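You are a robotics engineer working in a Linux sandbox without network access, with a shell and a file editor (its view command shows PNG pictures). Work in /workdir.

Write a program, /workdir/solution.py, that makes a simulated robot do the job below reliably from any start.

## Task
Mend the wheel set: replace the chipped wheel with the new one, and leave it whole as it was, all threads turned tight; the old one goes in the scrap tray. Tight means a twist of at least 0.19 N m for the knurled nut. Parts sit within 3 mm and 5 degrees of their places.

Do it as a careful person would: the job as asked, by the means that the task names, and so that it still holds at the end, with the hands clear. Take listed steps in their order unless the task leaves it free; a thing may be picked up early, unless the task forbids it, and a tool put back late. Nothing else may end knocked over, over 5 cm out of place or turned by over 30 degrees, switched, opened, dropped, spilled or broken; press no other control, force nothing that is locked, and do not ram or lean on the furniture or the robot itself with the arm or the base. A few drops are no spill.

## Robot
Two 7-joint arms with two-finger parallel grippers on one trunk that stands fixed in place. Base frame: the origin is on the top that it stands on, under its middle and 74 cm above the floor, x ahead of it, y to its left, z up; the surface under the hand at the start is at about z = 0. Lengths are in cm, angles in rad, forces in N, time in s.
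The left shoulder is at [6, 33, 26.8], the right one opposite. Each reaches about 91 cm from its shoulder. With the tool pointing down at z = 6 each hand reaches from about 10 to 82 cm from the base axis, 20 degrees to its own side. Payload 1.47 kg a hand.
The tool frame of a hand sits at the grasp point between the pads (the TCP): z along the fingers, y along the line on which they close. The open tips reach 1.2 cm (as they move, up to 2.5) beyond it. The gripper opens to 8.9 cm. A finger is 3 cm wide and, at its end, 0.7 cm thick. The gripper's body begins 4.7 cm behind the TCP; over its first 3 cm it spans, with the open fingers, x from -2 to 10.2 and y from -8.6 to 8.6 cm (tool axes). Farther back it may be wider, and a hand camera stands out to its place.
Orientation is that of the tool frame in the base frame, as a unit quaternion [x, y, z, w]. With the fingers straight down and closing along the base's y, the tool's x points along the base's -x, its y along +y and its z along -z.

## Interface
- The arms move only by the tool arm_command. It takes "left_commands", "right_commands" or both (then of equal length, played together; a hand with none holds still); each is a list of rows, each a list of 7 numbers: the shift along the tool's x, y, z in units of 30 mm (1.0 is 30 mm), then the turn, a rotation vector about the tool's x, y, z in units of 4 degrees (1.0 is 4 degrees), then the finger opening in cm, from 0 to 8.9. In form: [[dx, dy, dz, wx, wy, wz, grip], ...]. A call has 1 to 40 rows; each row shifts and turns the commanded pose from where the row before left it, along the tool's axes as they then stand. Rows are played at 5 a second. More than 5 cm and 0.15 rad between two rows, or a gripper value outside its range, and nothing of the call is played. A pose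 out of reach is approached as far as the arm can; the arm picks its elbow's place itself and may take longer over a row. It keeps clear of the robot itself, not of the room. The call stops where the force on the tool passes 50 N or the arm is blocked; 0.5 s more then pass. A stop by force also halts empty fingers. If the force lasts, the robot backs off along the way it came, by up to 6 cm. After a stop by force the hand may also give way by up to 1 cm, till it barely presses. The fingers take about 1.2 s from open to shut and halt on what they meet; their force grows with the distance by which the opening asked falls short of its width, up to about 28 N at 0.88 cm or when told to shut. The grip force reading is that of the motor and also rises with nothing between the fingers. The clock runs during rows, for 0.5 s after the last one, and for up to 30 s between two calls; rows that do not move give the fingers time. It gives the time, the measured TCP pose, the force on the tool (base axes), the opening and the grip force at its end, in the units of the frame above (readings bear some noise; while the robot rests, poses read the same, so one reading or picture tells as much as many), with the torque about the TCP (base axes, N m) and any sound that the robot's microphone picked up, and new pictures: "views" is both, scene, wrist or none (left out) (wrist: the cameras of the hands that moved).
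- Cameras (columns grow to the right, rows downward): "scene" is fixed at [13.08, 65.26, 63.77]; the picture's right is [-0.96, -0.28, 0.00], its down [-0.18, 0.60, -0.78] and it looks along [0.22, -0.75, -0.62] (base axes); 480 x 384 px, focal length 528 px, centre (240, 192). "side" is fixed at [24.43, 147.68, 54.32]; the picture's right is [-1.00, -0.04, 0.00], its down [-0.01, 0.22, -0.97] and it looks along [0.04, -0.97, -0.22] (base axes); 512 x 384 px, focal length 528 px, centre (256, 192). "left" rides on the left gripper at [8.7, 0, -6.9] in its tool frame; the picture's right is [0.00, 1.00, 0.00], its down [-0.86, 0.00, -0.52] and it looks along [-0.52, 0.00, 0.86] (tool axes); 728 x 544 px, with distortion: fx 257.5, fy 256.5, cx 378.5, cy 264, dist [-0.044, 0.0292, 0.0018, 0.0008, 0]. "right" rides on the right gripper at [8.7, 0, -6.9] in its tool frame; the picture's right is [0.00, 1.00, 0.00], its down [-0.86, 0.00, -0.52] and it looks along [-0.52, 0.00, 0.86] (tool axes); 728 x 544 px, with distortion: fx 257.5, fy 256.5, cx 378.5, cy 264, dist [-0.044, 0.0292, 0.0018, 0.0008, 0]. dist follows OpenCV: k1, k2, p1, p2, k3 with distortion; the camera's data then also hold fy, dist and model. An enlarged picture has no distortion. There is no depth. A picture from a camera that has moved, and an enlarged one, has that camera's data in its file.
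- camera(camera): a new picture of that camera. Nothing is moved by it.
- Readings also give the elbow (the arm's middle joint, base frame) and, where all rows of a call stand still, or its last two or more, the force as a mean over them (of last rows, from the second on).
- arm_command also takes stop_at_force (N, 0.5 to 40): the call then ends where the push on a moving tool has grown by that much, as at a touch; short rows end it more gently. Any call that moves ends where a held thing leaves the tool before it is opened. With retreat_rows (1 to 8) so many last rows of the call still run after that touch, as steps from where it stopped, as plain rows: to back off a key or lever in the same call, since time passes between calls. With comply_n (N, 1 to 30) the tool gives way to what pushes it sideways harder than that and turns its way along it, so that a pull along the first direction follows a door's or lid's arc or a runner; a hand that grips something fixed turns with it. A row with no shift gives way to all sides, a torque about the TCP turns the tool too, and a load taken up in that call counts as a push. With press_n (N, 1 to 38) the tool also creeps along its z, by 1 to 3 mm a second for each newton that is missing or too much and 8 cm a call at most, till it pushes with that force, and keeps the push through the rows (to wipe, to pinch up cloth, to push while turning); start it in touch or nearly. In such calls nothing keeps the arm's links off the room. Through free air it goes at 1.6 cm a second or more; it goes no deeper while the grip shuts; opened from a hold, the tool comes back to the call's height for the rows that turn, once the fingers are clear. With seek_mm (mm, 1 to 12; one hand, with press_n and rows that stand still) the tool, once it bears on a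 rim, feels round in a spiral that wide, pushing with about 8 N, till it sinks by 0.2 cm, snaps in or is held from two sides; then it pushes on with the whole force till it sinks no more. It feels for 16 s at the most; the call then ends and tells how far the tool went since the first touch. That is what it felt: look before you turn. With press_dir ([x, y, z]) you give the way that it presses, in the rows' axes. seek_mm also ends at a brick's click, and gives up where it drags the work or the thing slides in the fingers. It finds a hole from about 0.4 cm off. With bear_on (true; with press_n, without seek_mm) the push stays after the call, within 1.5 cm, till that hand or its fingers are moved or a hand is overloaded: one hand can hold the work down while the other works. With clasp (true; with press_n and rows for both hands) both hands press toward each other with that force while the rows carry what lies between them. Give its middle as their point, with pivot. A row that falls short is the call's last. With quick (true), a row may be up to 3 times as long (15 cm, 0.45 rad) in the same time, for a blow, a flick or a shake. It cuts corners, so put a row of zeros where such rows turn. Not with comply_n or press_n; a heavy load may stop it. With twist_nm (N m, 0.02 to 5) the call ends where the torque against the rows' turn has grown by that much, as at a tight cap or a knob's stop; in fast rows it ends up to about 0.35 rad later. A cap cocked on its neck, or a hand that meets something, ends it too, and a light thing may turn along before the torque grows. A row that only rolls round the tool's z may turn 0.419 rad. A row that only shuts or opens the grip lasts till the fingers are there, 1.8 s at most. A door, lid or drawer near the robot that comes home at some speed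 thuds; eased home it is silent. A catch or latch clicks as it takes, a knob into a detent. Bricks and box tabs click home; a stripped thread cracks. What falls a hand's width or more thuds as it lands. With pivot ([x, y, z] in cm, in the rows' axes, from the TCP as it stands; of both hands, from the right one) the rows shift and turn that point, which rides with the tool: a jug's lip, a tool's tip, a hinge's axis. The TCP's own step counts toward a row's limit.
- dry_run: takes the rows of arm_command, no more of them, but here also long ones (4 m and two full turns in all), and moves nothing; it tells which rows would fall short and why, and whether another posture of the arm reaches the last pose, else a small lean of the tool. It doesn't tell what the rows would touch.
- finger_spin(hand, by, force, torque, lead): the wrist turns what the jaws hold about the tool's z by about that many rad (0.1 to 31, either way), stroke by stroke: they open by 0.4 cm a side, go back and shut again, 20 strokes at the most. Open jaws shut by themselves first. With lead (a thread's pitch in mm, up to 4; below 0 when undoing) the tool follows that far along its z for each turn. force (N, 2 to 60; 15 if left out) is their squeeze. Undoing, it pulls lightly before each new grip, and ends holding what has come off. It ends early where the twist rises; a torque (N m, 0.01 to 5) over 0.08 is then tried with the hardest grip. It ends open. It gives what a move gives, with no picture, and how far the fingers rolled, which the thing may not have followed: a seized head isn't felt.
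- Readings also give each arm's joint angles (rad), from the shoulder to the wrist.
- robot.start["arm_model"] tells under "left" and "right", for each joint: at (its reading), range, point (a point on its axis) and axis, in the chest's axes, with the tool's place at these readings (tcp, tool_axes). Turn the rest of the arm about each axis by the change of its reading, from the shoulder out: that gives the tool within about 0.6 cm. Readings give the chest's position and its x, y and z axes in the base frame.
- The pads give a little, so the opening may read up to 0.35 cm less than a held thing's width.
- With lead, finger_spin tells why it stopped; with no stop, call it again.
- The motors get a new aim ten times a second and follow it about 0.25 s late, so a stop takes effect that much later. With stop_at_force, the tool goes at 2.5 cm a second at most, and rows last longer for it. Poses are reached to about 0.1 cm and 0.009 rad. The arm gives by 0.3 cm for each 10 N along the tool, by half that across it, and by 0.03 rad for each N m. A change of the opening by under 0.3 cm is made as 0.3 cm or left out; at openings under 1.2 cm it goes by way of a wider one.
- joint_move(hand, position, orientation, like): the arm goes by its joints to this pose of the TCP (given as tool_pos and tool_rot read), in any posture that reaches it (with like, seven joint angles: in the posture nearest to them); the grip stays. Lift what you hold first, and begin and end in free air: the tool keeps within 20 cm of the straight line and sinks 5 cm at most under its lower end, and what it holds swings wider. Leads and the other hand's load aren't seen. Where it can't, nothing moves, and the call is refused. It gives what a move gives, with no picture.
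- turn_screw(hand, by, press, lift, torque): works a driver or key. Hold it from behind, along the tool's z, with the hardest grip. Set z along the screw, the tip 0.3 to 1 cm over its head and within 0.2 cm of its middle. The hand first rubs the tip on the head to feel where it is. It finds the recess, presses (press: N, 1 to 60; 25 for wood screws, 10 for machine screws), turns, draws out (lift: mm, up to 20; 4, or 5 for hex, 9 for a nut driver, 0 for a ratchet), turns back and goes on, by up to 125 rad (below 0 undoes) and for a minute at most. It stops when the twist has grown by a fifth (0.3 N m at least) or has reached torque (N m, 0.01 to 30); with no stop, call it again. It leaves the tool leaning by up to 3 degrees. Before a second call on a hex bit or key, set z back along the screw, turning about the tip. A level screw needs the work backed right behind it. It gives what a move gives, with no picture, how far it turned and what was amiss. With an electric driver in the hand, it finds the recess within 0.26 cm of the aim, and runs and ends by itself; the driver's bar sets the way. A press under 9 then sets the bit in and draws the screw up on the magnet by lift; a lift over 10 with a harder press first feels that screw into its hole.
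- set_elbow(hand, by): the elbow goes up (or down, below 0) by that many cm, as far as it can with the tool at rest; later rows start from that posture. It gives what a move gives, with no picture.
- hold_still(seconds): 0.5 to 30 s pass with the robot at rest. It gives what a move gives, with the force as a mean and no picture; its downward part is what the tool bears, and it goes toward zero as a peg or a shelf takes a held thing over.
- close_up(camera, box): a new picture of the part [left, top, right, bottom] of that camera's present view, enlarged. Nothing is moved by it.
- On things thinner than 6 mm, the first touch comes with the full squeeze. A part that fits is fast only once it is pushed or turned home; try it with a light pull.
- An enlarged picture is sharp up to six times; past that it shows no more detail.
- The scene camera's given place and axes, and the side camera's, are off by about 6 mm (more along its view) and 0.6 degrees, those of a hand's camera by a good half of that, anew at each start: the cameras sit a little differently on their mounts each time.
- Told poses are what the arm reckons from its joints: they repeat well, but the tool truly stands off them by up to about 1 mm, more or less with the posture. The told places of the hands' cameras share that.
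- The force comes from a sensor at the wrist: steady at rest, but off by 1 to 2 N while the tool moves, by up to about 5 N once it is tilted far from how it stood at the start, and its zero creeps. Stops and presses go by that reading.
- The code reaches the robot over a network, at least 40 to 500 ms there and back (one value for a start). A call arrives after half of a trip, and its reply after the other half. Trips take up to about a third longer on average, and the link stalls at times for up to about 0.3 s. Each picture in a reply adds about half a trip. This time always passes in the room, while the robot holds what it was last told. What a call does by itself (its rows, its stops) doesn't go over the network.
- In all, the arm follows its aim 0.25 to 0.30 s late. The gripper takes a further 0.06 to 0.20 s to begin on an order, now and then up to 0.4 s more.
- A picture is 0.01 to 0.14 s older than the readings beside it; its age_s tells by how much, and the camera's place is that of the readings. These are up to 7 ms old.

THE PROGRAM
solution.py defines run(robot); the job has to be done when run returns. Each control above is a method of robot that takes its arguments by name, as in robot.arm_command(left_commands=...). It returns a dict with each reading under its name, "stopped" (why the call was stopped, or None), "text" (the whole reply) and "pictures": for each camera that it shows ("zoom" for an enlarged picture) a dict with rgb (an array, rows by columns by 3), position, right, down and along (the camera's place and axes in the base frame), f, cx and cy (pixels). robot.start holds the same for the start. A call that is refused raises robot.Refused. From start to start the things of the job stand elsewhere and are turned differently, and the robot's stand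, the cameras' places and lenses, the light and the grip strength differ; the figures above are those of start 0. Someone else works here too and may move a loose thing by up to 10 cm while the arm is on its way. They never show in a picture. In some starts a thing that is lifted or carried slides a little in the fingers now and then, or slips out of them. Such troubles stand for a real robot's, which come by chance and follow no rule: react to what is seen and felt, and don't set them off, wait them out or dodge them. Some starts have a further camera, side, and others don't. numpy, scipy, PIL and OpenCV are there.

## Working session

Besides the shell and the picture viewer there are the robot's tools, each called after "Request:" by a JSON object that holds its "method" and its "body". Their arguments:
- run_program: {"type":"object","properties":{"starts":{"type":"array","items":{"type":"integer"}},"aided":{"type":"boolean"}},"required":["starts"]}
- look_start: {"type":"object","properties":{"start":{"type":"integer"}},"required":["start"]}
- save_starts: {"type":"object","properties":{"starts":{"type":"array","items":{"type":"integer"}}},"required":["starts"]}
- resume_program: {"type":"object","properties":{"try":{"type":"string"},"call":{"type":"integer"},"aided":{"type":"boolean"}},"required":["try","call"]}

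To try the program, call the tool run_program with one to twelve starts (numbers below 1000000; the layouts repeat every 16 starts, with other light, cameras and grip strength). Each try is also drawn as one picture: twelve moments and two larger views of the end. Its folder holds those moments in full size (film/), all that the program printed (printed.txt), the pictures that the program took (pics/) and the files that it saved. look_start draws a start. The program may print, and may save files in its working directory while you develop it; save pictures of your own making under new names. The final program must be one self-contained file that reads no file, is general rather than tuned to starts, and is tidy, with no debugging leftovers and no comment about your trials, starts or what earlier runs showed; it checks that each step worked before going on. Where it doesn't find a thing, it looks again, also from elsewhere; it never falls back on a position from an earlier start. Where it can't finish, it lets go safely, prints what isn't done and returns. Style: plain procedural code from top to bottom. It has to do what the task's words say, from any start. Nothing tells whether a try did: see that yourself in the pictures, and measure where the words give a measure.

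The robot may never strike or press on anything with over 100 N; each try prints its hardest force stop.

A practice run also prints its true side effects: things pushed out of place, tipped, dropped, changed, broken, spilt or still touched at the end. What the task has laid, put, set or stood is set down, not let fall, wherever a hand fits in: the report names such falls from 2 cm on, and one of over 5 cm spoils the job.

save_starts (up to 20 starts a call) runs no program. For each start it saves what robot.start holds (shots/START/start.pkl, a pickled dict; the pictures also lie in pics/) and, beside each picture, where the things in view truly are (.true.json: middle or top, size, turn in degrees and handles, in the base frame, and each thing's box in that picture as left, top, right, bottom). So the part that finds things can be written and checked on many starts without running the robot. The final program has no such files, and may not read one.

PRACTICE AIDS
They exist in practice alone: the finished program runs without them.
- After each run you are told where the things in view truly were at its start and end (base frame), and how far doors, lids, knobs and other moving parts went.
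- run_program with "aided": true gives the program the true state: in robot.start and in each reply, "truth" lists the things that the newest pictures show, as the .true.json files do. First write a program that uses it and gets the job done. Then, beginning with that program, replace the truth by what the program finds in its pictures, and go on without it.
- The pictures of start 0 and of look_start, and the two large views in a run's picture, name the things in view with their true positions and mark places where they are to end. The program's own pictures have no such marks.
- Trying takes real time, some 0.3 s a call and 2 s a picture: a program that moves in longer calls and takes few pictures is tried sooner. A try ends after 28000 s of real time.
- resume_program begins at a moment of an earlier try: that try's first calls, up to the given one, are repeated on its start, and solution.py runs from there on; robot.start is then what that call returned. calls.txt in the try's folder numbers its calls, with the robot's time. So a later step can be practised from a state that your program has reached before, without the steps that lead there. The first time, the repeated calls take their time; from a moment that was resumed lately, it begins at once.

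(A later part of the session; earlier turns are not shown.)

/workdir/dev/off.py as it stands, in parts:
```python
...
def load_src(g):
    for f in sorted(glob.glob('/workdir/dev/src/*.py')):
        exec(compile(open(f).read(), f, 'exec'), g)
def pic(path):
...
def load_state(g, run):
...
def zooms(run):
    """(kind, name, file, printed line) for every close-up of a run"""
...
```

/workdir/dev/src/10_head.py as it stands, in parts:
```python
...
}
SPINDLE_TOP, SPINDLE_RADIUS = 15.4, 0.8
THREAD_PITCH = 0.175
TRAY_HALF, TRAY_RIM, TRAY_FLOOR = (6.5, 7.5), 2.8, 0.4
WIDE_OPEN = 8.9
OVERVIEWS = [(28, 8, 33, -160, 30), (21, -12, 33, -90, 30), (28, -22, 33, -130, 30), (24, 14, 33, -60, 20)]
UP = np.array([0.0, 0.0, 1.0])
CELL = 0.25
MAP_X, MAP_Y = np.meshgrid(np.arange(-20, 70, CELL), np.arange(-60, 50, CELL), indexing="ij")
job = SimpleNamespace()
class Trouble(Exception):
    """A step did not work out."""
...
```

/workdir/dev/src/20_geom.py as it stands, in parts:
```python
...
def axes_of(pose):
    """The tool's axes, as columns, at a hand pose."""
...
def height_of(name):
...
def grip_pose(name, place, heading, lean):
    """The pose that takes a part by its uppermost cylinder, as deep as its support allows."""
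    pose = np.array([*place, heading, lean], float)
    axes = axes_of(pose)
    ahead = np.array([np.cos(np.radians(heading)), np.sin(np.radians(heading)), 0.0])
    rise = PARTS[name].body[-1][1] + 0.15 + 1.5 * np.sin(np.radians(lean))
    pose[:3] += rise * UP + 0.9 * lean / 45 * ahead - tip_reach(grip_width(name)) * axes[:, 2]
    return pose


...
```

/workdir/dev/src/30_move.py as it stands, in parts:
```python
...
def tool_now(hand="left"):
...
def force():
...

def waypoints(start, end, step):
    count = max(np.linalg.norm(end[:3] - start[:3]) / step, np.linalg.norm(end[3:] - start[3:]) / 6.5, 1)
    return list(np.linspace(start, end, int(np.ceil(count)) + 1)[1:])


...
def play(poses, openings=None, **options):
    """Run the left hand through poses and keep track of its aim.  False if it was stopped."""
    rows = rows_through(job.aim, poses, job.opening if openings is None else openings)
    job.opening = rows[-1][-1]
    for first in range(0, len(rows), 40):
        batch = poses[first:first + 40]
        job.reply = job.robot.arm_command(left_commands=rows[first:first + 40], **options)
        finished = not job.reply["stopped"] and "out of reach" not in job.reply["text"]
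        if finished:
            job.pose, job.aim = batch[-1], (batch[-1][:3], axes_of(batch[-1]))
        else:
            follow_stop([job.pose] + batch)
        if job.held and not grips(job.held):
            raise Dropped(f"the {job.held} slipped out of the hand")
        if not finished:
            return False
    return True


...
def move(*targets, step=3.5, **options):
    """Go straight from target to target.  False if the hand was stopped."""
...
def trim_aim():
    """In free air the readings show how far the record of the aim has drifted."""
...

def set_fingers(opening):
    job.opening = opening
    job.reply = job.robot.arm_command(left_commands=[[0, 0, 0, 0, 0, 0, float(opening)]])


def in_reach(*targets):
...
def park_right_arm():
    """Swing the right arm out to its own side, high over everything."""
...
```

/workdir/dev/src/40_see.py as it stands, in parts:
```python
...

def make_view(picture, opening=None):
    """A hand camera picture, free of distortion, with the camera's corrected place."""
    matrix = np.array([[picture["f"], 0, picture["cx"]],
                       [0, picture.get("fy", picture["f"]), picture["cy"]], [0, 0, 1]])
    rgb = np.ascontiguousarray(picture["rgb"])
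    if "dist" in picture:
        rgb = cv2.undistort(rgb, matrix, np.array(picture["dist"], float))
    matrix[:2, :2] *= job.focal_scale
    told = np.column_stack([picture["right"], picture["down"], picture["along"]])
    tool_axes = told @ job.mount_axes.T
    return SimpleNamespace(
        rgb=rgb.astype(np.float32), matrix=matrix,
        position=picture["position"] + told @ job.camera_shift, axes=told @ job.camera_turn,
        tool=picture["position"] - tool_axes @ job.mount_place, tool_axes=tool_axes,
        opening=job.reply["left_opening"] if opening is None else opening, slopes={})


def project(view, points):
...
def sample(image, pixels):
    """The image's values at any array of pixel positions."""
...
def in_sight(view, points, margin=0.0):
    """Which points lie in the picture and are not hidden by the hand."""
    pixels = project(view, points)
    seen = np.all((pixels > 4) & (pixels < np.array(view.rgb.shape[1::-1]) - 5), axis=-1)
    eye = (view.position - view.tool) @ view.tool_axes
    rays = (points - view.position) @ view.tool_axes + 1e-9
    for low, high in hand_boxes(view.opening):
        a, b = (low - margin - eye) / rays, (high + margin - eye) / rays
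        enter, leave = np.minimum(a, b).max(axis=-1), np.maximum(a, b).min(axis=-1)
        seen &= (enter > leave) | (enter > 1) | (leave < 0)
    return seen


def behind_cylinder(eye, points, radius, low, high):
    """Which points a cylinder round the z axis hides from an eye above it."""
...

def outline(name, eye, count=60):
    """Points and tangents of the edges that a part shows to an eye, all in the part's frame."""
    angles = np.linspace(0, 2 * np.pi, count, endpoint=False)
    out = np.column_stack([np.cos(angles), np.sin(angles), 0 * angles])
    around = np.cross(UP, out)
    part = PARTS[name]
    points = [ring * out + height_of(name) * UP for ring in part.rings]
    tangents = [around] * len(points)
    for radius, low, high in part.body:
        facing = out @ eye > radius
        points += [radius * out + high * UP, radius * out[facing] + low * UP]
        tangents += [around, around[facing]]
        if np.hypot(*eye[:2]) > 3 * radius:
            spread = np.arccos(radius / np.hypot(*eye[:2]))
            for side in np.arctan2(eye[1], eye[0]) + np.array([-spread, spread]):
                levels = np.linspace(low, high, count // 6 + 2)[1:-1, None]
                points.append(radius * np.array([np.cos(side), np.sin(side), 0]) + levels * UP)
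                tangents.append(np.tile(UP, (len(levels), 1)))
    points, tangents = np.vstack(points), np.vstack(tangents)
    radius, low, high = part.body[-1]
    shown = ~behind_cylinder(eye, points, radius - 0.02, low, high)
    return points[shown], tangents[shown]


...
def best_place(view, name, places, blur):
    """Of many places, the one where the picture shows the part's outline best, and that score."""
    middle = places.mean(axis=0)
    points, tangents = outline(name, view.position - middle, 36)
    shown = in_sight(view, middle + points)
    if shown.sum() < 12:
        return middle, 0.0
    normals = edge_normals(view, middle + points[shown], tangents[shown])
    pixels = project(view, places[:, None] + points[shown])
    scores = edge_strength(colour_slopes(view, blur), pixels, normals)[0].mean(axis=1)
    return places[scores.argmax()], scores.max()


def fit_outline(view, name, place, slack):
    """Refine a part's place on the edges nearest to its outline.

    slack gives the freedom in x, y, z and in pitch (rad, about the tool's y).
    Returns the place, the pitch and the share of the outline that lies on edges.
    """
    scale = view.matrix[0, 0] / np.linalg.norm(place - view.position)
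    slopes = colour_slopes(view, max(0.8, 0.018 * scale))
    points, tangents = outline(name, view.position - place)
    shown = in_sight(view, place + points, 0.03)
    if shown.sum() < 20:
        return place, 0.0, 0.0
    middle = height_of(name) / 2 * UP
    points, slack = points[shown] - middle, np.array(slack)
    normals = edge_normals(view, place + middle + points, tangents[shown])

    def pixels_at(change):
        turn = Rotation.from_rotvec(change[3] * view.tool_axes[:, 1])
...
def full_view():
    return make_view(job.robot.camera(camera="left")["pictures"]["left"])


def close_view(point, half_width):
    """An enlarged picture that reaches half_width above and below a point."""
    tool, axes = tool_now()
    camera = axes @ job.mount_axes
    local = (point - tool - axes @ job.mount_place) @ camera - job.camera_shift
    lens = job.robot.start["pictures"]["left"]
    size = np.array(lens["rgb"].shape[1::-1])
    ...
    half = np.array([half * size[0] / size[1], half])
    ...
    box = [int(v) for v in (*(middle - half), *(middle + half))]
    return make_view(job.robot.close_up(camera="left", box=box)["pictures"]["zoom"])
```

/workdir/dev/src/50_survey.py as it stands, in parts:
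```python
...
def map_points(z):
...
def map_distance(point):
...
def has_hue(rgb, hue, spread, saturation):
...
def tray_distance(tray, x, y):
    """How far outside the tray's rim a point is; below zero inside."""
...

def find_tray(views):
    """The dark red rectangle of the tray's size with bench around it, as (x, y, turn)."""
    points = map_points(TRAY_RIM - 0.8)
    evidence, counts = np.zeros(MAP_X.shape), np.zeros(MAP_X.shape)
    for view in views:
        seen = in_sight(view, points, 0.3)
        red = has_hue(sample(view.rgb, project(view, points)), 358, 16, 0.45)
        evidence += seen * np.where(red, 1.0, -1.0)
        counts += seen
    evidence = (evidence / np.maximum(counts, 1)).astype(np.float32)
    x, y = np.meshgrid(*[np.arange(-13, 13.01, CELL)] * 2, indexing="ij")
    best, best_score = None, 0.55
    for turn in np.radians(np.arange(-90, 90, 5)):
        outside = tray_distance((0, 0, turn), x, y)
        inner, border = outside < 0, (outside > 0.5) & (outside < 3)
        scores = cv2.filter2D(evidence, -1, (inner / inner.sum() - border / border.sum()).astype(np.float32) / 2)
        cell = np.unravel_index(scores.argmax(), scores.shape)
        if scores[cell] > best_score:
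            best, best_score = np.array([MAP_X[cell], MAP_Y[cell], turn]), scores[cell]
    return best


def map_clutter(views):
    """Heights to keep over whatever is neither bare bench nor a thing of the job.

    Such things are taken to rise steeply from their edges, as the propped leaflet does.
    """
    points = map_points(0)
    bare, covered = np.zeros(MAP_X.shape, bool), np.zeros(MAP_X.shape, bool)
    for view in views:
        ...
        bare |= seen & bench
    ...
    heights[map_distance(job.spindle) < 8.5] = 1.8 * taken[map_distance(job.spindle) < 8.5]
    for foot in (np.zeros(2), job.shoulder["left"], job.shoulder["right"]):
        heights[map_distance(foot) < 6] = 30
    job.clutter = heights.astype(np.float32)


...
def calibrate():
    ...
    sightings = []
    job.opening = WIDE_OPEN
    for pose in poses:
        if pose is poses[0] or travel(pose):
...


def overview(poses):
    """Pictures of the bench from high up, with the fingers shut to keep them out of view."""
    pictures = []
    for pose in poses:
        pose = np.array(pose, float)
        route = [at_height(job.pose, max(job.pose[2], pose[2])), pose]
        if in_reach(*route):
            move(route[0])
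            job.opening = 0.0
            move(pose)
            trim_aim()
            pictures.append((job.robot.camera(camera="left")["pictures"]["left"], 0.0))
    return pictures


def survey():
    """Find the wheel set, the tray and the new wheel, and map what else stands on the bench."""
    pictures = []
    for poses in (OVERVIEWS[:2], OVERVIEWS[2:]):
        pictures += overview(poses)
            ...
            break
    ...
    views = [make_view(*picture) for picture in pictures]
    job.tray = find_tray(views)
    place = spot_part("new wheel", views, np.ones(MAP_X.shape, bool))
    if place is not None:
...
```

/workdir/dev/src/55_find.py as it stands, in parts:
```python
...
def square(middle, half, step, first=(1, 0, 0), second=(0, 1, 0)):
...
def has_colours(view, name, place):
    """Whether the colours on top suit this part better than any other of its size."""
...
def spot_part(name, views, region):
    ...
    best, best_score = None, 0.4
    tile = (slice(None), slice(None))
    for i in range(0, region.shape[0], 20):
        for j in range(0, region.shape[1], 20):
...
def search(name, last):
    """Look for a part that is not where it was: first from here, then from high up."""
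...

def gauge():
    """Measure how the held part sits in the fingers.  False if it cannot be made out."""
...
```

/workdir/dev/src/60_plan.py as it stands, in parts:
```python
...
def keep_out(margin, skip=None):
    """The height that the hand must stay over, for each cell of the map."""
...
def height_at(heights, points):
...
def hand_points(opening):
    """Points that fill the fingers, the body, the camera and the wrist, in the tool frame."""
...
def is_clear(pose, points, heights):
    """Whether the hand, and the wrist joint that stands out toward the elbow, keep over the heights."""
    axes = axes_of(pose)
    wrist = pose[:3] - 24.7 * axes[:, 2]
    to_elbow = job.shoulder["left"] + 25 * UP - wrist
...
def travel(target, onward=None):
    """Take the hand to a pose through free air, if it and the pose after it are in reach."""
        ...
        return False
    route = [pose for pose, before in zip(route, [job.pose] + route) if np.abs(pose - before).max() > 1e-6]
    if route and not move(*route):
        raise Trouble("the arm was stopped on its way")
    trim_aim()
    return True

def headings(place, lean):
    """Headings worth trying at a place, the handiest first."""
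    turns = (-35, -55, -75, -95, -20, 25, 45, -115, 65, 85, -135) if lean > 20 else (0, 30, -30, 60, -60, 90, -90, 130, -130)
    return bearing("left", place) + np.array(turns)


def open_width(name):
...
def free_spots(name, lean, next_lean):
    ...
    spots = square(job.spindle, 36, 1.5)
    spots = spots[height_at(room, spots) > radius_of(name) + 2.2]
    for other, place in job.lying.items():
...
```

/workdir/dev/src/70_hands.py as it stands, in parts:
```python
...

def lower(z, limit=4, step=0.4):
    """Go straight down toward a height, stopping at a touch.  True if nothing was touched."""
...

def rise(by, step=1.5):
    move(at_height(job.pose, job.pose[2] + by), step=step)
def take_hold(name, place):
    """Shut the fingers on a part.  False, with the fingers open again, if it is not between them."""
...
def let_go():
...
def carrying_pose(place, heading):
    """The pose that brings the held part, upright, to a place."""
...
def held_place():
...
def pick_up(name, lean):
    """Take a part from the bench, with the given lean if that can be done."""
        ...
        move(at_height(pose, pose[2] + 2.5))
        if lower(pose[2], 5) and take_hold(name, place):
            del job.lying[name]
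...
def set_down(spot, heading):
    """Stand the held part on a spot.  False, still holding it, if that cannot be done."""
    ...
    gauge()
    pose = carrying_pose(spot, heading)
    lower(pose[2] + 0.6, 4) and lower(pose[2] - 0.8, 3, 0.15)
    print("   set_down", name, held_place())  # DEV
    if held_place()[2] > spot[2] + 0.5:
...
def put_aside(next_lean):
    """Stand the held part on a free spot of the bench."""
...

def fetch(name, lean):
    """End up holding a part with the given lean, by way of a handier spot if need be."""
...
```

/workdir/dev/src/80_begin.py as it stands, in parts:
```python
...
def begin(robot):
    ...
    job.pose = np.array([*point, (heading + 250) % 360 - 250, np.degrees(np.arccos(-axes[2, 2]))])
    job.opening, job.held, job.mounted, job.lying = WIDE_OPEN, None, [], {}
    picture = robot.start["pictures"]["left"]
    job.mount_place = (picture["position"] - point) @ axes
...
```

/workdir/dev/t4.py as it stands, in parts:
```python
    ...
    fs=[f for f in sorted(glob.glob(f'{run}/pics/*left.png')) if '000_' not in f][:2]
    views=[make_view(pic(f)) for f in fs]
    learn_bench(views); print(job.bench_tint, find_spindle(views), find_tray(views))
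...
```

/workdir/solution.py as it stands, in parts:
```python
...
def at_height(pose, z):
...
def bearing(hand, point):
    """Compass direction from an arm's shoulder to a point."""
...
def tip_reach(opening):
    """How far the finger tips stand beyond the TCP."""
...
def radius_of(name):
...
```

View /workdir/m.png

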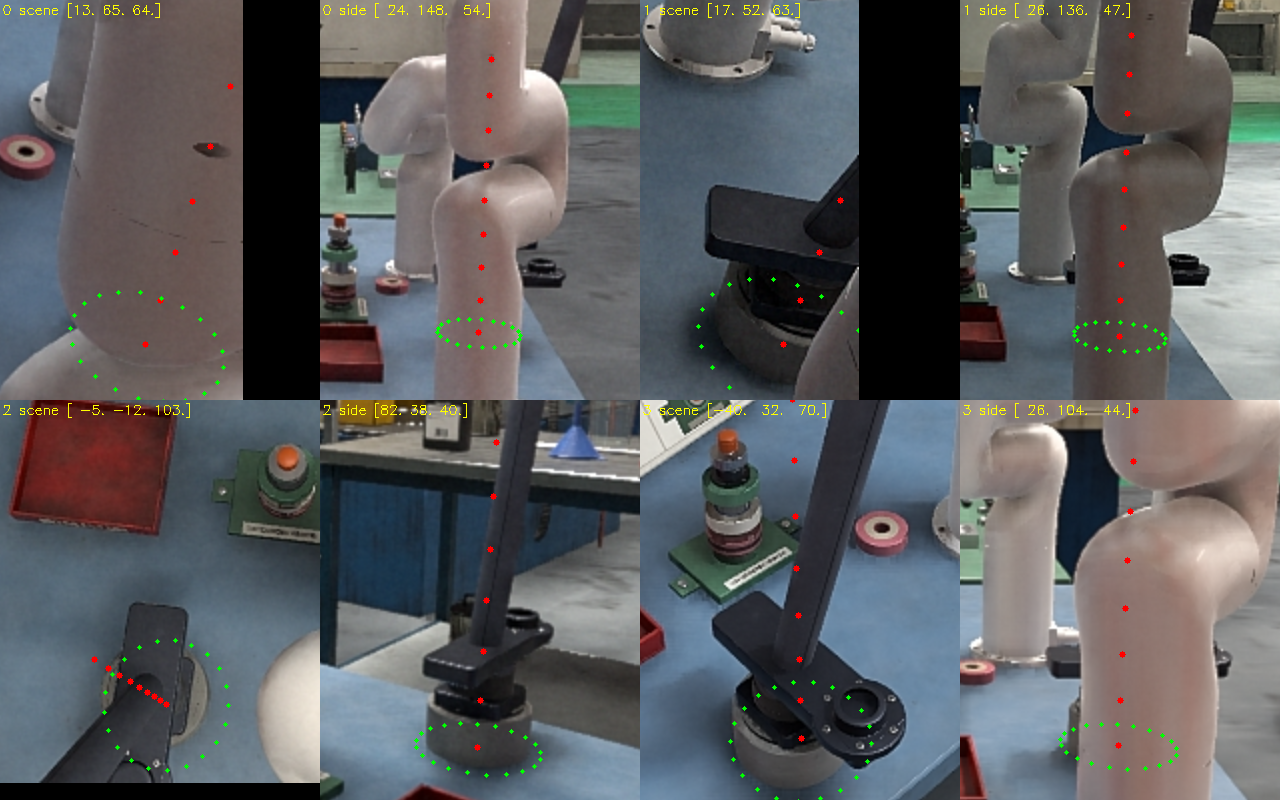

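```bash
cd /workdir; cp -r dev/src dev/src_v015; python3 - <<'E'
import re
def sub(f,a,b,n=1):
    s=open('dev/src/'+f).read(); assert a in s,(f,a); open('dev/src/'+f,'w').write(s.replace(a,b,n))
s=open('dev/src/10_head.py').read()
i=s.index('# body:'); j=s.index('SPINDLE_TOP,')
s=s[:i]+'''# body: stacked cylinders (radius, from, to); rings: circles (radius, height) that show from above;
# colours: (radius, RGB) on the top face, to tell parts of one size apart;
# seat: height of the underside on the spindle; lean: how the hand takes it there.
Part = namedtuple("Part", "body rings colours seat lean")
WHEEL = [(2.8, 0.0, 1.6)], [(2.77, 1.6), (1.81, 1.6), (0.94, 1.6)]
PARTS = {
    "cap": Part([(0.95, 0.0, 1.48)], [(0.95, 1.48)], [], 14.3, 0),
    "nut": Part([(1.8, 0.48, 1.6)], [(1.75, 1.6), (0.74, 1.6)], [], 12.5, 0),
    "flange": Part([(2.0, 0.0, 0.6), (1.4, 0.6, 1.6)], [(1.96, 0.6), (1.36, 1.6), (0.9, 1.6)], [], 10.8, 45),
    "green wheel": Part(*WHEEL, [(2.3, (80, 130, 105)), (1.4, (180, 145, 40))], 9.2, 45),
    "long spacer": Part([(1.6, 0.0, 2.0)], [(1.56, 2.0), (0.9, 2.0)], [(1.3, (170, 170, 175))], 7.2, 45),
    "white wheel": Part(*WHEEL, [(2.3, (175, 170, 160)), (1.4, (50, 75, 135))], 5.6, 45),
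    "short spacer": Part([(1.6, 0.0, 1.2)], [(1.56, 1.2), (0.9, 1.2)], [(1.3, (190, 145, 50))], 4.4, 45),
    "chipped wheel": Part(*WHEEL, [(2.3, (135, 80, 90)), (1.4, (90, 82, 70))], 2.8, 45),
    "new wheel": Part(*WHEEL, [(2.3, (190, 100, 125)), (1.4, (190, 175, 160))], 2.8, 45),
}
'''+s[j:]
s=re.sub(r'OVERVIEWS = .*\n','OVERVIEWS = [(28, 8, 33, -160, 30), (26, -4, 33, -20, 15), (21, -12, 33, -90, 30), (30, -22, 33, -130, 30)]\n',s)
open('dev/src/10_head.py','w').write(s)
sub('20_geom.py','''    rise = PARTS[name].body[-1][1] + 0.15 + 1.5 * np.sin(np.radians(lean))
''','''    shoulder = max([high for _, _, high in PARTS[name].body[:-1]], default=0)
    rise = shoulder + 0.15 + 1.5 * np.sin(np.radians(lean))
''')
sub('40_see.py','''    rgb = np.ascontiguousarray(picture["rgb"])
    if "dist" in picture:
        rgb = cv2.undistort(rgb, matrix, np.array(picture["dist"], float))
''','''    rgb = np.ascontiguousarray(picture["rgb"], np.float32)
    filled = np.ones(rgb.shape[:2], np.float32)
    if "dist" in picture:
        rgb, filled = [cv2.undistort(image, matrix, np.array(picture["dist"], float)) for image in (rgb, filled)]
''')
sub('40_see.py','rgb=rgb.astype(np.float32), matrix=matrix,','rgb=rgb, filled=ndimage.minimum_filter(filled, 9, mode="constant"), matrix=matrix,')
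sub('40_see.py','''    pixels = project(view, points)
    seen = np.all((pixels > 4) & (pixels < np.array(view.rgb.shape[1::-1]) - 5), axis=-1)
''','''    seen = sample(view.filled, project(view, points)) > 0.99
''')
sub('40_see.py','''    points = [ring * out + height_of(name) * UP for ring in part.rings]''','''    points = [radius * out + height * UP for radius, height in part.rings]''')
sub('40_see.py','''        points += [radius * out + high * UP, radius * out[facing] + low * UP]
        tangents += [around, around[facing]]
''','''        points.append(radius * out[facing] + low * UP)
        tangents.append(around[facing])
''')
sub('50_survey.py','''    for foot in (np.zeros(2), job.shoulder["left"], job.shoulder["right"]):
        heights[map_distance(foot) < 6] = 30
''','''    heights[(MAP_X < 8) & (np.abs(MAP_Y) < 5.5)] = 10.5
    heights[(MAP_X < 2) & (np.abs(MAP_Y) < 2.5)] = 45
    for foot in job.shoulder.values():
        heights[map_distance(foot) < 5.5] = 30
''')
E
cat > dev/t10.py <<'E'
import sys, time, re; sys.path.insert(0,'/workdir/dev')
from off import *
load_src(globals())
for run in sys.argv[1:]:
  load_state(globals(),run); print(run, job.spindle)
  for kind,name,f,line,o,l in zooms(run):
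    v=make_view(pic(f),o)
    if kind=='gauge':
        off=(np.zeros(3)-grip_pose(name,np.zeros(3),0,PARTS[name].lean)[:3])@axes_of([0,0,0,0,PARTS[name].lean])
        g=v.tool+v.tool_axes@off
        place,_=best_place(v,name,square(g,1.0,0.06,v.tool_axes[:,0],v.tool_axes[:,2]),4)
        place,pitch,sup=fit_outline(v,name,place,[.3,.3,.3,.05])
        print('   gauge %-14s'%name,place-g,'%.1f %.2f'%(np.degrees(pitch),sup), place[:2]-job.spindle[:2] if 'lift' in l or 'pull' in l else '')
    else:
        g=np.array(re.search(r'\[([^]]*)\]',line).group(1).split(),float)
        place,_=best_place(v,name,square(g,1.0,0.08),3)
        p1,_,sup=fit_outline(v,name,place,[1,1,1e-4,1e-4])
        p2,_,sup2=fit_outline(v,name,p1,[1,1,1,1e-4])
        print('inspect %-14s'%name,p1,'%.2f'%sup,'free z',p2-p1,'%.2f'%sup2)
E
python3 dev/t10.py runs/015_start23 runs/015_start26
```

```text
runs/015_start23 [21.062 -9.936  0.   ]
inspect cap            [21.042 -9.936 14.3  ] 1.00 free z [ 0.009 -0.024  0.036] 1.00
   gauge cap            [-0.025  0.028 -0.07 ] -0.4 0.87 [0.01  0.063]
   gauge cap            [-0.046  0.011 -0.076] -0.3 0.94 
inspect cap            [ 28.675 -17.521  -0.   ] 0.99 free z [-0.015  0.011 -0.027] 1.00
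inspect nut            [21.064 -9.97  12.5  ] 0.84 free z [-0.009  0.024 -0.044] 0.84
   gauge nut            [ 0.025 -0.023  0.038] 0.2 0.97 [-0.056 -0.008]
   gauge nut            [-0.022  0.02   0.044] 0.7 0.94 
inspect nut            [ 27.19  -23.715  -0.   ] 0.89 free z [-0.009  0.025 -0.041] 0.88
inspect flange         [21.072 -9.928 10.8  ] 0.91 free z [-0.003 -0.    -0.048] 0.91
   gauge flange         [-0.021 -0.033  0.039] -0.9 0.94 [-0.035  0.009]
   gauge flange         [-0.049 -0.051  0.233] -0.5 0.92 
inspect flange         [12.031 -2.449 -0.   ] 1.00 free z [-0.     0.001 -0.021] 0.99
inspect green wheel    [21.033 -9.938  9.2  ] 0.78 free z [ 0.    -0.     0.008] 0.79
   gauge green wheel    [-0.023 -0.038  0.017] -0.3 0.94 [ 0.045 -0.007]
   gauge green wheel    [-0.031 -0.082  0.   ] 2.9 0.91 
inspect green wheel    [ 30.122 -30.883   0.   ] 0.76 free z [ 0.001 -0.002  0.042] 0.87
inspect long spacer    [21.019 -9.925  7.2  ] 0.78 free z [0.021 0.002 0.19 ] 0.78
   gauge long spacer    [-0.034 -0.046 -0.11 ] -0.2 0.91 [0.017 0.003]
   gauge long spacer    [-0.061  0.011 -0.113] -0.4 0.91 
inspect long spacer    [ 19.535 -23.467   0.   ] 0.92 free z [0.007 0.006 0.126] 0.97
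inspect white wheel    [21.025 -9.939  5.6  ] 0.63 free z [0.001 0.001 0.196] 0.70
   gauge white wheel    [-0.038 -0.076  0.107] 3.2 0.93 [-0.024 -0.06 ]
   gauge white wheel    [-0.043  0.038  0.161] 0.1 0.97 
   gauge white wheel    [-0.039 -0.046  0.162] -0.2 0.97 
inspect white wheel    [ 28.675 -39.901   0.   ] 0.68 free z [-0.003 -0.012  0.163] 0.87
inspect short spacer   [21.033 -9.916  4.4  ] 0.59 free z [-0.004  0.001 -0.078] 0.60
   gauge short spacer   [-0.042 -0.076 -0.002] -1.3 0.99 [-0.007  0.039]
   gauge short spacer   [-0.101  0.015  0.133] -0.0 0.89 
inspect short spacer   [9.045 5.052 0.   ] 1.00 free z [-0.001  0.     0.011] 1.00
inspect chipped wheel  [21.022 -9.897  2.8  ] 0.57 free z [-0.001 -0.007  0.149] 0.60
   gauge chipped wheel  [-0.025 -0.045 -0.121] 0.6 0.91 [-0.046 -0.021]
   gauge chipped wheel  [-0.055 -0.018 -0.094] -0.0 0.94 
inspect chipped wheel  [ 21.086 -32.45    0.   ] 0.83 free z [-0.007 -0.002  0.098] 0.87
inspect new wheel      [  8.931 -13.957   0.   ] 0.70 free z [-0.004  0.002  0.103] 0.99
   gauge new wheel      [-0.023 -0.043  0.039] 3.1 0.94 
runs/015_start26 [ 20.947 -10.09    0.   ]
inspect cap            [ 20.916 -10.114  14.3  ] 0.99 free z [ 0.005 -0.013  0.02 ] 0.99
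   gauge cap            [ 0.003  0.027 -0.045] -0.2 0.82 [-0.05  -0.003]
   gauge cap            [-0.03   0.028 -0.055] -0.1 0.86 
inspect cap            [30.009 -8.69  -0.   ] 0.99 free z [-0.023  0.015 -0.039] 0.99
inspect nut            [ 20.962 -10.156  12.5  ] 0.81 free z [-0.008  0.039 -0.062] 0.81
   gauge nut            [-0.016  0.028  0.08 ] 0.2 0.95 [-0.04  -0.051]
   gauge nut            [ 0.022 -0.01   0.079] 0.3 0.97 
inspect nut            [ 30.181 -16.284  -0.   ] 0.90 free z [-0.051  0.035 -0.092] 0.95
inspect flange         [ 20.999 -10.177  10.8  ] 0.98 free z [-0.001 -0.001  0.046] 0.98
   gauge flange         [0.011 0.013 0.058] -0.3 0.98 [0.027 0.066]
   gauge flange         [-0.001  0.014  0.058] -0.0 0.93 
inspect flange         [29.948 -2.657 -0.   ] 1.00 free z [-0.017  0.009  0.145] 0.97
inspect green wheel    [ 20.97  -10.129   9.2  ] 0.72 free z [ 0.001 -0.002  0.079] 0.81
   gauge green wheel    [0.02  0.025 0.028] 0.4 0.93 [-0.052  0.029]
   gauge green wheel    [0.033 0.014 0.025] 0.0 0.86 
inspect green wheel    [ 26.879 -23.611   0.   ] 0.73 free z [-0.005 -0.006  0.097] 0.89
inspect long spacer    [ 20.988 -10.177   7.2  ] 0.79 free z [-0.001 -0.001  0.061] 0.79
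   gauge long spacer    [ 0.001 -0.009  0.185] -1.4 0.96 [-0.021  0.   ]
   gauge long spacer    [ 0.002 -0.023  0.157] -1.0 0.84 
inspect long spacer    [37.367 -2.705  0.   ] 0.73 free z [ 0.002 -0.007  0.414] 0.81
inspect white wheel    [ 20.999 -10.168   5.6  ] 0.60 free z [-0.033 -0.017  0.273] 0.61
   gauge white wheel    [-0.004 -0.037  0.195] 3.1 0.94 [-0.003 -0.044]
   gauge white wheel    [-0.006 -0.009  0.239] 0.2 0.87 
inspect white wheel    [34.488  4.887  0.   ] 0.70 free z [-0.019 -0.004  0.168] 0.73
inspect short spacer   [ 21.    -10.217   4.4  ] 0.62 free z [-0.    -0.     0.012] 0.62
   gauge short spacer   [-0.004 -0.011  0.101] -1.3 0.97 [-0.013  0.01 ]
   gauge short spacer   [ 0.    -0.009  0.064] -1.3 1.00 
inspect short spacer   [11.913 -1.198  0.   ] 1.00 free z [-0.002 -0.     0.036] 1.00
inspect chipped wheel  [ 21.014 -10.207   2.8  ] 0.59 free z [-0.007 -0.007  0.122] 0.57
   gauge chipped wheel  [ 0.015 -0.002 -0.131] -0.6 0.87 [-0.004  0.002]
   gauge chipped wheel  [ 0.008 -0.041 -0.115] 2.8 0.81 
inspect chipped wheel  [ 33.001 -31.129   0.   ] 0.77 free z [-0.004 -0.009  0.12 ] 0.78
```

```bash
cd /workdir; python3 - <<'E'
import re
def sub(f,a,b,n=1):
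    s=open('dev/src/'+f).read(); assert a in s,(f,a); open('dev/src/'+f,'w').write(s.replace(a,b,n))
def cut(f,start,end,new):
    s=open('dev/src/'+f).read(); i=s.index(start); j=s.index(end,i) if end else len(s); open('dev/src/'+f,'w').write(s[:i]+new+s[j:])
sub('10_head.py','''SPINDLE_TOP, SPINDLE_RADIUS = 15.4, 0.8
THREAD_PITCH = 0.175
''','''STANDS_PROUD = {"nut": 1.3, "cap": 0.15}    # over its seat, until it is turned or pressed home
SPINDLE_TOP, SPINDLE_RADIUS = 15.4, 0.8
THREAD_START, THREAD_RADIUS, THREAD_PITCH = 12.4, 0.6, 0.175
TIGHT, WELL_TIGHT = 0.19, 0.32    # N m
''')
sub('40_see.py','''def outline(name, eye, count=60):''','''def edges_in_sight(view, points):
    """Which points are hidden neither by the hand nor by the spindle."""
    eye, around = view.position - job.spindle, points - job.spindle
    return (in_sight(view, points, 0.03) & ~behind_cylinder(eye, around, SPINDLE_RADIUS, 0, THREAD_START)
            & ~behind_cylinder(eye, around, THREAD_RADIUS, THREAD_START, SPINDLE_TOP))


def outline(name, eye, count=60):''')
sub('40_see.py','shown = in_sight(view, middle + points)','shown = edges_in_sight(view, middle + points)')
sub('40_see.py','shown = in_sight(view, place + points, 0.03)','shown = edges_in_sight(view, place + points)')
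sub('40_see.py','''def make_view(picture, opening=None):''','''def make_view(picture, opening):''')
sub('40_see.py','''opening=job.reply["left_opening"] if opening is None else opening, slopes={})''','''opening=opening, slopes={})''')
sub('40_see.py','''["pictures"]["left"])


def close_view''','''["pictures"]["left"], job.reply["left_opening"])


def close_view''')
sub('40_see.py','''["pictures"]["zoom"])''','''["pictures"]["zoom"], job.reply["left_opening"])''')

cut('50_survey.py','def find_tray','def map_clutter','''def find_tray(views):
    """The dark red rectangle of the tray's size with bench around it, as (x, y, turn), or None."""
    points = map_points(TRAY_RIM - 0.8)
    evidence, counts = np.zeros(MAP_X.shape, np.float32), np.zeros(MAP_X.shape, np.float32)
    for view in views:
        seen = in_sight(view, points, 0.3)
        if job.held:
            place = held_place()
            seen &= ~behind_cylinder(view.position - place, points - place, radius_of(job.held) + 0.3, 0, 2)
        red = has_hue(sample(view.rgb, project(view, points)), 355, 20, 0.22)
        evidence += seen * np.where(red, 1, -1)
        counts += seen
    evidence, seen = evidence / np.maximum(counts, 1), np.minimum(counts, 1)
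    x, y = np.meshgrid(*[np.arange(-13, 13.01, CELL)] * 2, indexing="ij")
    best, best_score = None, 0.6
    for turn in np.radians(np.arange(-90, 90, 5)):
        outside = tray_distance((0, 0, turn), x, y)
        inner, border = [cv2.filter2D(evidence, -1, zone / zone.sum())
                         / np.maximum(cv2.filter2D(seen, -1, zone / zone.sum()), 0.4)
                         for zone in (outside < 0, (outside > 0.5) & (outside < 3))]
        scores = (inner - border) / 2
        cell = np.unravel_index(scores.argmax(), scores.shape)
        if scores[cell] > best_score:
            best, best_score = np.array([MAP_X[cell], MAP_Y[cell], turn]), scores[cell]
    print("   tray", best, "score %.2f" % best_score)  # DEV
    return best


''')
cut('50_survey.py','def overview','def survey','''def overview(poses):
    """Pictures of the bench from high up, each with the opening of the fingers."""
    pictures = []
    for pose in poses:
        pose = np.array(pose, float)
        route = [at_height(job.pose, max(job.pose[2], pose[2])), pose]
        if in_reach(*route):
            follow(route)
            pictures.append((job.robot.camera(camera="left")["pictures"]["left"], job.reply["left_opening"]))
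    return pictures


''')
sub('50_survey.py','for poses in (OVERVIEWS[:2], OVERVIEWS[2:]):','for poses in (OVERVIEWS[:3], OVERVIEWS[3:]):')
sub('50_survey.py','''    job.tray = find_tray(views)
    place =''','''    place =''')
sub('50_survey.py','''    job.opening = WIDE_OPEN
    for pose in poses:''','''    for pose in poses:''')

sub('30_move.py','''def set_fingers(opening):''','''def follow(route):
    """Move through free air, then bring the elbow back up if it has swung out sideways."""
    route = [pose for pose, before in zip(route, [job.pose] + route) if np.abs(pose - before).max() > 1e-6]
    if route and not move(*route):
        raise Trouble("the arm was stopped on its way")
    point, axes = tool_now()
    wrist = point - WRIST_LENGTH * axes[:, 2] - job.shoulder["left"]
    elbow = job.reply["left_elbow"] - job.shoulder["left"]
    if abs(np.cross(wrist, elbow)[2]) > 6 * np.linalg.norm(wrist[:2]):
        job.reply = job.robot.set_elbow(hand="left", by=20)
    trim_aim()


def set_fingers(opening):''')
sub('10_head.py','WIDE_OPEN = 8.9','WIDE_OPEN, WRIST_LENGTH = 8.9, 24.7')
sub('60_plan.py','wrist = pose[:3] - 24.7 * axes[:, 2]','wrist = pose[:3] - WRIST_LENGTH * axes[:, 2]')
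sub('60_plan.py','''    route = [pose for pose, before in zip(route, [job.pose] + route) if np.abs(pose - before).max() > 1e-6]
    if route and not move(*route):
        raise Trouble("the arm was stopped on its way")
    trim_aim()
    return True''','''    follow(route)
    return True''')
sub('60_plan.py','''    turns = (-35, -55, -75, -95, -20, 25, 45, -115, 65, 85, -135) if lean > 20 else (0, 30, -30, 60, -60, 90, -90, 130, -130)
    return bearing("left", place) + np.array(turns)
''','''    if lean > 20:
        turns = (-35, -55, -75, -95, -45, -65, -20, 25, 45, -115, 65, 85, 35, 55, 75, -135)
    else:
        turns = (0, 30, -30, 60, -60, 90, -90, 120, -120, 150, -150, 170)
    return bearing("left", place) + np.array(turns)
''')
sub('60_plan.py','''    spots = spots[height_at(room, spots) > radius_of(name) + 2.2]''','''    spots = spots[(height_at(room, spots) > radius_of(name) + 2.2) & (spots[:, 0] > job.shoulder["left"][0])]''')

sub('55_find.py','''    tile = (slice(None), slice(None))
''','')
cut('55_find.py','def gauge',None,'''def height_on_spindle(name):
    """How high a part sits on the spindle under the hand, or None if it is not there."""
    seat = job.spindle + PARTS[name].seat * UP
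    view = close_view(seat + height_of(name) * UP, radius_of(name) + 1.5)
    rises = np.arange(-0.3, STANDS_PROUD.get(name, 0) + 0.5, 0.05)
    place, _ = best_place(view, name, seat + rises[:, None] * UP, 4)
    place, _, support = fit_outline(view, name, place, [0.1, 0.1, 0.1, 1e-4])
    print("   onspindle", name, place, "off", place - seat, "support %.2f" % support, has_colours(view, name, place))  # DEV
    return place[2] if support > 0.5 and has_colours(view, name, place) else None


def gauge():
    """Measure how the held part sits in the fingers.  False if it has slid too far to be fitted."""
    name = job.held
    tool, axes = tool_now()
    view = close_view(held_place() + height_of(name) / 2 * UP, radius_of(name) + 1.2)
    guess = view.tool + view.tool_axes @ job.offset
    place, _ = best_place(view, name, square(guess, 1.4, 0.06, axes[:, 0], axes[:, 2]), 4)
    place, pitch, support = fit_outline(view, name, place, [0.3, 0.3, 0.3, 0.05])
    print("   gauge", name, "shift", (place - guess) @ axes, "world", place - guess, "pitch %.1f support %.2f" % (np.degrees(pitch), support))  # DEV
    if support > 0.45:
        job.offset = (place - view.tool) @ view.tool_axes
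    usual = -grip_pose(name, np.zeros(3), 0, job.level)[:3] @ axes_of([0, 0, 0, 0, job.level])
    return support > 0.45 and abs(pitch) < np.radians(6) and np.linalg.norm(job.offset - usual) < 0.7


''')

cut('70_hands.py','def lower','def rise','''def feel_down(z, limit):
    """Go straight down to a little past a height, the last part slowly, and stop at a touch."""
    near = at_height(job.pose, min(z + 0.6, job.pose[2]))
    return not play(waypoints(job.pose, near, 0.4) + waypoints(near, at_height(near, z - 0.7), 0.15),
                    stop_at_force=limit)


''')
sub('70_hands.py','''        if lower(pose[2], 5) and take_hold(name, place):''','''        if move(pose, step=0.4, stop_at_force=5) and take_hold(name, place):''')
sub('70_hands.py','''    pose = carrying_pose(spot, heading)
    lower(pose[2] + 0.6, 4) and lower(pose[2] - 0.8, 3, 0.15)
''','''    feel_down(carrying_pose(spot, heading)[2], 4)
''')
cut('70_hands.py','def fetch',None,'''def fetch(name):
    """End up holding a part the way it goes on the spindle, by way of a handier spot if need be."""
    for _ in range(3):
        pick_up(name, PARTS[name].lean)
        if job.level == PARTS[name].lean:
            return
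        put_aside(PARTS[name].lean)
    raise Trouble(f"the {name} could not be taken the right way")


def locate_tray():
    """Look for the tray from where the hand is, then from high up."""
    tray = find_tray([full_view()])
    for pose in OVERVIEWS:
        if tray is None:
            tray = find_tray([make_view(*picture) for picture in overview([pose])])
    if tray is None:
        raise Trouble("the scrap tray was not found")
    job.tray = tray


def put_in_tray():
    """Stand the held part in the middle of the tray.  False if the hand cannot get there."""
    name = job.held
    for _ in range(4):
        spot = np.array([*job.tray[:2], TRAY_FLOOR])
        points, heights = hand_points(open_width(name)), keep_out(0.5)
        heading = next((heading for heading in headings(spot, job.level)
                        if is_clear(carrying_pose(spot, heading), points, heights)
                        and travel(carrying_pose(spot + 5 * UP, heading), carrying_pose(spot, heading))), None)
        if heading is None:
            return False
        locate_tray()
        if np.linalg.norm(job.tray[:2] - spot[:2]) < 2 and set_down(spot, heading):
            return True
    return False


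''')
open('dev/src/75_spindle.py','w').write('''# ---------------------------------------------------------------- on the spindle

def spindle_heading(name):
    """A heading with which the hand reaches a part's seat, and from which it is now above it."""
    lean, seat = PARTS[name].lean, job.spindle + PARTS[name].seat * UP
    above = job.spindle + (SPINDLE_TOP + (1.2 if job.held else 2.0)) * UP
    for heading in headings(seat, lean):
        high, low = [carrying_pose(place, heading) if job.held else grip_pose(name, place, heading, lean)
                     for place in (above, seat)]
        if is_clear(low, hand_points(open_width(name)), job.clutter * (job.clutter > 2)) and travel(high, low):
            return heading
    raise Trouble(f"the hand cannot reach the {name}'s place on the spindle")


def look_on_spindle(name):
    """Go over the spindle with open fingers and see how high a part sits there, if at all."""
    job.opening = open_width(name)
    spindle_heading(name)
    height = height_on_spindle(name)
    if height is None:
        rise(1.5)
        height = height_on_spindle(name)
    return height


def grip_on_spindle(name):
    height = look_on_spindle(name)
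    if height is None:
        raise Trouble(f"the {name} is not on the spindle")
    seat = PARTS[name].seat
    place = job.spindle + (height if height > seat + 0.5 else seat) * UP
    if not (move(grip_pose(name, place, *job.pose[3:]), step=0.5, stop_at_force=6) and take_hold(name, place)):
        raise Trouble(f"the {name} could not be gripped on the spindle")


def lift_off():
    """Draw the held part up off the spindle."""
    name = job.held
    top = job.pose[2] + SPINDLE_TOP + 1.2 - held_place()[2]
    if not move(at_height(job.pose, top), step=0.5, stop_at_force=15):
        raise Trouble(f"the {name} binds on the spindle")
    job.mounted.remove(name)
    gauge()  # DEV


def work_down(rest):
    """Lower the held part along the spindle, yielding sideways where it binds.  True once it rests."""
    free = force()
    for limit in (6, 8, 11, 14):
        feel_down(job.pose[2] + rest - held_place()[2], limit)
        print("   work_down", job.held, "over rest %.2f" % (held_place()[2] - rest), force() - free)  # DEV
        if held_place()[2] > rest + 0.35:
            gauge()
        if held_place()[2] < rest + 0.35:
            return True
        if held_place()[2] > SPINDLE_TOP - 0.2:
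            break
        move(job.pose + [*(0.015 * (force() - free)[:2]), 0.3, 0, 0])
    return False


def slide_on():
    """Bring the held part over the spindle and down onto what is there.  False if it will not go."""
    name = job.held
    heading = spindle_heading(name)
    for nudge in [(0, 0), (0, 0), (0.15, 0), (-0.15, 0), (0, 0.15), (0, -0.15)]:
        if not gauge():
            break
        move(carrying_pose([*(job.spindle[:2] + nudge), SPINDLE_TOP + 0.9], heading))
        if work_down(PARTS[name].seat + STANDS_PROUD.get(name, 0)):
            return True
        move(carrying_pose(job.spindle + (SPINDLE_TOP + 1.2) * UP, heading), step=0.5)
    return False


def stroke_ends(z):
    """The headings between which the hand can turn on the spindle, the lower one first."""
    here = job.pose[3] - np.degrees(job.reply["left_joint angles"][6])
    ends = []
    for side in (-1, 1):
        for turn in range(160, -61, -10):
            end = np.array([*job.spindle[:2], z, here + side * turn, 0])
            if in_reach(at_height(job.pose, z), end):
                ends.append(end[3] - side * 5)
                break
    if len(ends) < 2 or ends[1] - ends[0] < 60:
        raise Trouble("there is no room to turn the nut")
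    return ends


def spin(start, heading, climb=0.0):
    """Poses that only roll the hand from a pose to a heading, rising by climb."""
    end = np.array([start[0], start[1], start[2] + climb, heading, 0])
    return list(np.linspace(start, end, int(abs(heading - start[3]) / 23.5) + 2)[1:])


def regrip(z, heading):
    """Let go of the nut, swing back and take it again at a height.  Gives the idle force and twist."""
    job.held = None
    start = np.array([*job.spindle[:2], job.pose[2], job.pose[3], 0])
    play([job.pose, start] + spin(start, heading, z - start[2]), open_width("nut") - 0.5)
    idle = force()[2], twist()
    if not take_hold("nut", job.spindle + (z - grip_pose("nut", np.zeros(3), 0, 0)[2]) * UP):
        raise Trouble("the nut could not be gripped again")
    return idle


def unscrew_nut():
    """Turn the held nut up its thread, stroke by stroke, until it follows a light pull."""
    z = job.pose[2]
    first, last = stroke_ends(z)
    climb = THREAD_PITCH * (last - first) / 360
    while z < grip_pose("nut", SPINDLE_TOP * UP, 0, 0)[2]:
        idle_force, _ = regrip(z, first)
        z += climb
        poses = spin(job.pose, last, climb)
        play(poses + [at_height(poses[-1], z + 0.35)] * 4)
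        if force()[2] > idle_force - 3:
            return
        play([poses[-1]])
    raise Trouble("the nut does not come off")


def tighten(z, heading):
    """Turn the seated nut on in small steps.  Gives the greatest twist that was reached."""
    _, idle_twist = regrip(z, heading)
    most = 0.0
    for _ in range(25):
        move(job.pose - [0, 0, 0, 2, 0])
        most = max(most, twist() - idle_twist)
        if most >= WELL_TIGHT:
            break
    return most


def screw_down_nut():
    """Run the nut down its thread until it bears on the flange, then turn it tight."""
    grip_on_spindle("nut")
    z, home = job.pose[2], grip_pose("nut", PARTS["nut"].seat * UP, 0, 0)[2]
    first, last = stroke_ends(z)
    sink = THREAD_PITCH * (last - first) / 360
    for _ in range(int(2.5 * STANDS_PROUD["nut"] / sink)):
        regrip(z, last)
        z = max(z - sink, home)
        pressed = at_height(job.pose, job.pose[2] - 0.15)
        if play([pressed] + spin(pressed, first, z - job.pose[2]), twist_nm=0.1):
            continue
        gauge()
        if held_place()[2] < PARTS["nut"].seat + 0.25:
            most = tighten(home, (first + last) / 2 + 25)
            print("   twist", most)  # DEV
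            if most < TIGHT + 0.04:
                continue
            return let_go()
        z = job.pose[2]
        play(spin(job.pose, min(job.pose[3] + 180, last), THREAD_PITCH / 2))
    raise Trouble("the nut does not come tight")


def press_cap():
    """Push the cap down with the shut finger tips until it clicks."""
    top = PARTS["cap"].seat + 1.7 + tip_reach(0)
    set_fingers(0.0)
    move(np.array([*job.spindle[:2], top + 0.8, job.pose[3], 0]))
    idle_force = force()[2]
    feel_down(top, 3)
    while not job.clicked and force()[2] - idle_force < 36 and job.pose[2] > top - 3:
        move(at_height(job.pose, job.pose[2] - 0.2))
    move(at_height(job.pose, top + 2))
    if not job.clicked:
        raise Trouble("the cap does not click home")


''')
sub('30_move.py','''def waypoints(''','''def twist():
    return job.reply["left_ft_torque"][2]


def waypoints(''')
sub('30_move.py','''        finished = not''','''        job.clicked |= "snap" in job.reply["text"] or "click" in job.reply["text"]
        finished = not''')
sub('80_begin.py','''    job.opening, job.held, job.mounted, job.lying = WIDE_OPEN, None, [], {}
''','''    job.opening, job.held, job.mounted, job.lying, job.clicked = WIDE_OPEN, None, [], {}, False
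''')
open('dev/src/90_run.py','w').write('''def recover():
    """Find the part that has slipped out of the hand, on the spindle or on the bench."""
    name, last = job.held, held_place()
    let_go()
    if name in job.mounted:
        job.mounted.remove(name)
    job.robot.hold_still(seconds=1.5)
    if np.linalg.norm((last - job.spindle)[:2]) < 3 and look_on_spindle(name) is not None:
        job.mounted.append(name)
    else:
        rise(max(8 - last[2], 0.5))
        search(name, last)


def take_off(name):
    """Take a part off the spindle and stand it on the bench, or in the tray if it is the old wheel."""
    if name not in job.mounted:
        return
    grip_on_spindle(name)
    if name == "cap":
        rise(1.5, step=0.15)
    if name == "nut":
        unscrew_nut()
    lift_off()
    if name != "chipped wheel" or not put_in_tray():
        put_aside(0 if name == "chipped wheel" else PARTS[name].lean)


def scrap(name):
    """See to it that the old wheel lies in the tray."""
    for _ in range(4):
        locate_tray()
        if tray_distance(job.tray, *job.lying[name][:2]) < 1 - radius_of(name):
            return
        pick_up(name, 0)
        if not put_in_tray():
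            put_aside(0)
    raise Trouble(f"the {name} could not be put in the tray")


def put_on(name):
    """Put a part from the bench on the spindle, and see that it sits there."""
    for _ in range(4):
        if name in job.mounted:
            break
        fetch(name)
        job.clicked = False
        if not slide_on():
            put_aside(PARTS[name].lean)
            continue
        let_go()
        job.mounted.append(name)
    height = look_on_spindle(name) if name in job.mounted else None
    if height is None or height > PARTS[name].seat + STANDS_PROUD.get(name, 0) + 0.6:
        raise Trouble(f"the {name} does not go down on the spindle")
    if name == "nut":
        screw_down_nut()
    if name == "cap":
        press_cap()


def persist(step, name):
    """Do a step, and take it up again whenever its part slips out of the hand."""
    for _ in range(5):
        try:
            return step(name)
        except Dropped:
            recover()
    raise Trouble(f"the {name} keeps slipping out of the hand")


def stand_clear():
    """Set down whatever is still held and take the hand up, clear of the work."""
    if job.held:
        if np.linalg.norm((held_place() - job.spindle)[:2]) < 1 and held_place()[2] < SPINDLE_TOP - 0.5:
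            let_go()
        else:
            put_aside(job.level)
    move(at_height(job.pose, max(job.pose[2], 30)))


def run(robot):
    begin(robot)
    order = [name for name in PARTS if name != "new wheel"]
    steps = [(take_off, name) for name in order] + [(scrap, "chipped wheel")]
    steps += [(put_on, name) for name in reversed(PARTS) if name != "chipped wheel"]
    try:
        park_right_arm()
        survey()
        print('spindle', job.spindle, 'tray', job.tray, job.lying, job.camera_shift, job.focal_scale)  # DEV
        while steps:
            print("==", steps[0][0].__name__, steps[0][1])  # DEV
            persist(*steps[0])
            steps.pop(0)
    except (Trouble, robot.Refused) as trouble:
        print(f"Stopped: {trouble}.")
        print("Not done:", ", ".join(f"{step.__name__.replace('_', ' ')} the {name}" for step, name in steps))
    try:
        stand_clear()
    except (Trouble, robot.Refused) as trouble:
        print(f"The hand could not be taken clear: {trouble}.")
''')
E
cat > dev/wrap.py <<'E'


# ======================= development logging only
import sys as _sys, pickle as _pickle, builtins as _b
np.set_printoptions(precision=2, suppress=True, linewidth=200)
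_log = open('log.txt', 'w', buffering=1)
def print(*a):
    _b.print(*a, file=_log)
    if str(a[0]).startswith(('Stopped', 'The hand', '!!')): _b.print(*a)
class _Log:
    def __init__(s, robot):
        s._r = robot; s.start = robot.start; s.Refused = robot.Refused; s.n = 0
    def __getattr__(s, name):
        fn = getattr(s._r, name)
        def call(**kw):
            r = fn(**kw); s.n += 1
            f = _sys._getframe(1); names = []
            while f and f.f_code.co_name != 'run':
                names.append(f.f_code.co_name); f = f.f_back
            tag = '<'.join([n for n in names if n not in ('play', 'move', 'persist', '<listcomp>', '<genexpr>', '<lambda>')][:3])
            if name == 'dry_run':
                if 'every row is in reach' not in r['text']: print('#', s.n, 'dry NO', tag, r['text'][:130].replace('\n', ' '))
            elif name in ('camera', 'close_up'):
                print('#', s.n, name, tag)
            else:
                t = r['text']
                extra = [l[:150] for l in t.split('\n') if l.startswith('heard') or 'reach' in l or (name == 'set_elbow' and ':' not in l[:25])]
                st = (r['stopped'] or '').replace('(left hand)', '')
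                if 'as much as was asked' in st: st = 'TOUCH' + st[14:18]
                elif st: print('!!', s.n, tag, job.held, st[:100])
                R = Rotation.from_quat(r['left_tool_rot']).as_matrix()
                print('#', s.n, tag if name == 'arm_command' else name, 't%.0f' % r['clock'], r['left_tool_pos'], 'az%.0f/%.0f' % (np.degrees(np.arctan2(R[1, 0], R[0, 0])), np.degrees(np.arccos(np.clip(-R[2, 2], -1, 1)))), 'F', r['left_force'], 'Tz', r['left_ft_torque'][2], 'o', r['left_opening'], r['left_gripper_force'], 'q', np.round(r['left_joint angles'], 1), 'e', np.round(r['left_elbow']).astype(int), st[:200], extra or '')
                if name == 'arm_command':
                    try: _pickle.dump({k: v for k, v in vars(job).items() if k not in ('robot', 'reply')}, open('state.pkl', 'wb'))
                    except Exception as e: print('nopickle', e)
            return r
        return call
_run = run
def run(robot):
    _run(_Log(robot))
E
sh dev/build.sh; wc -l solution.py; sed -i 's/make_view(pic(f))/make_view(pic(f),8.9)/' dev/t3.py dev/t4.py
```

```text
1345 solution.py
```

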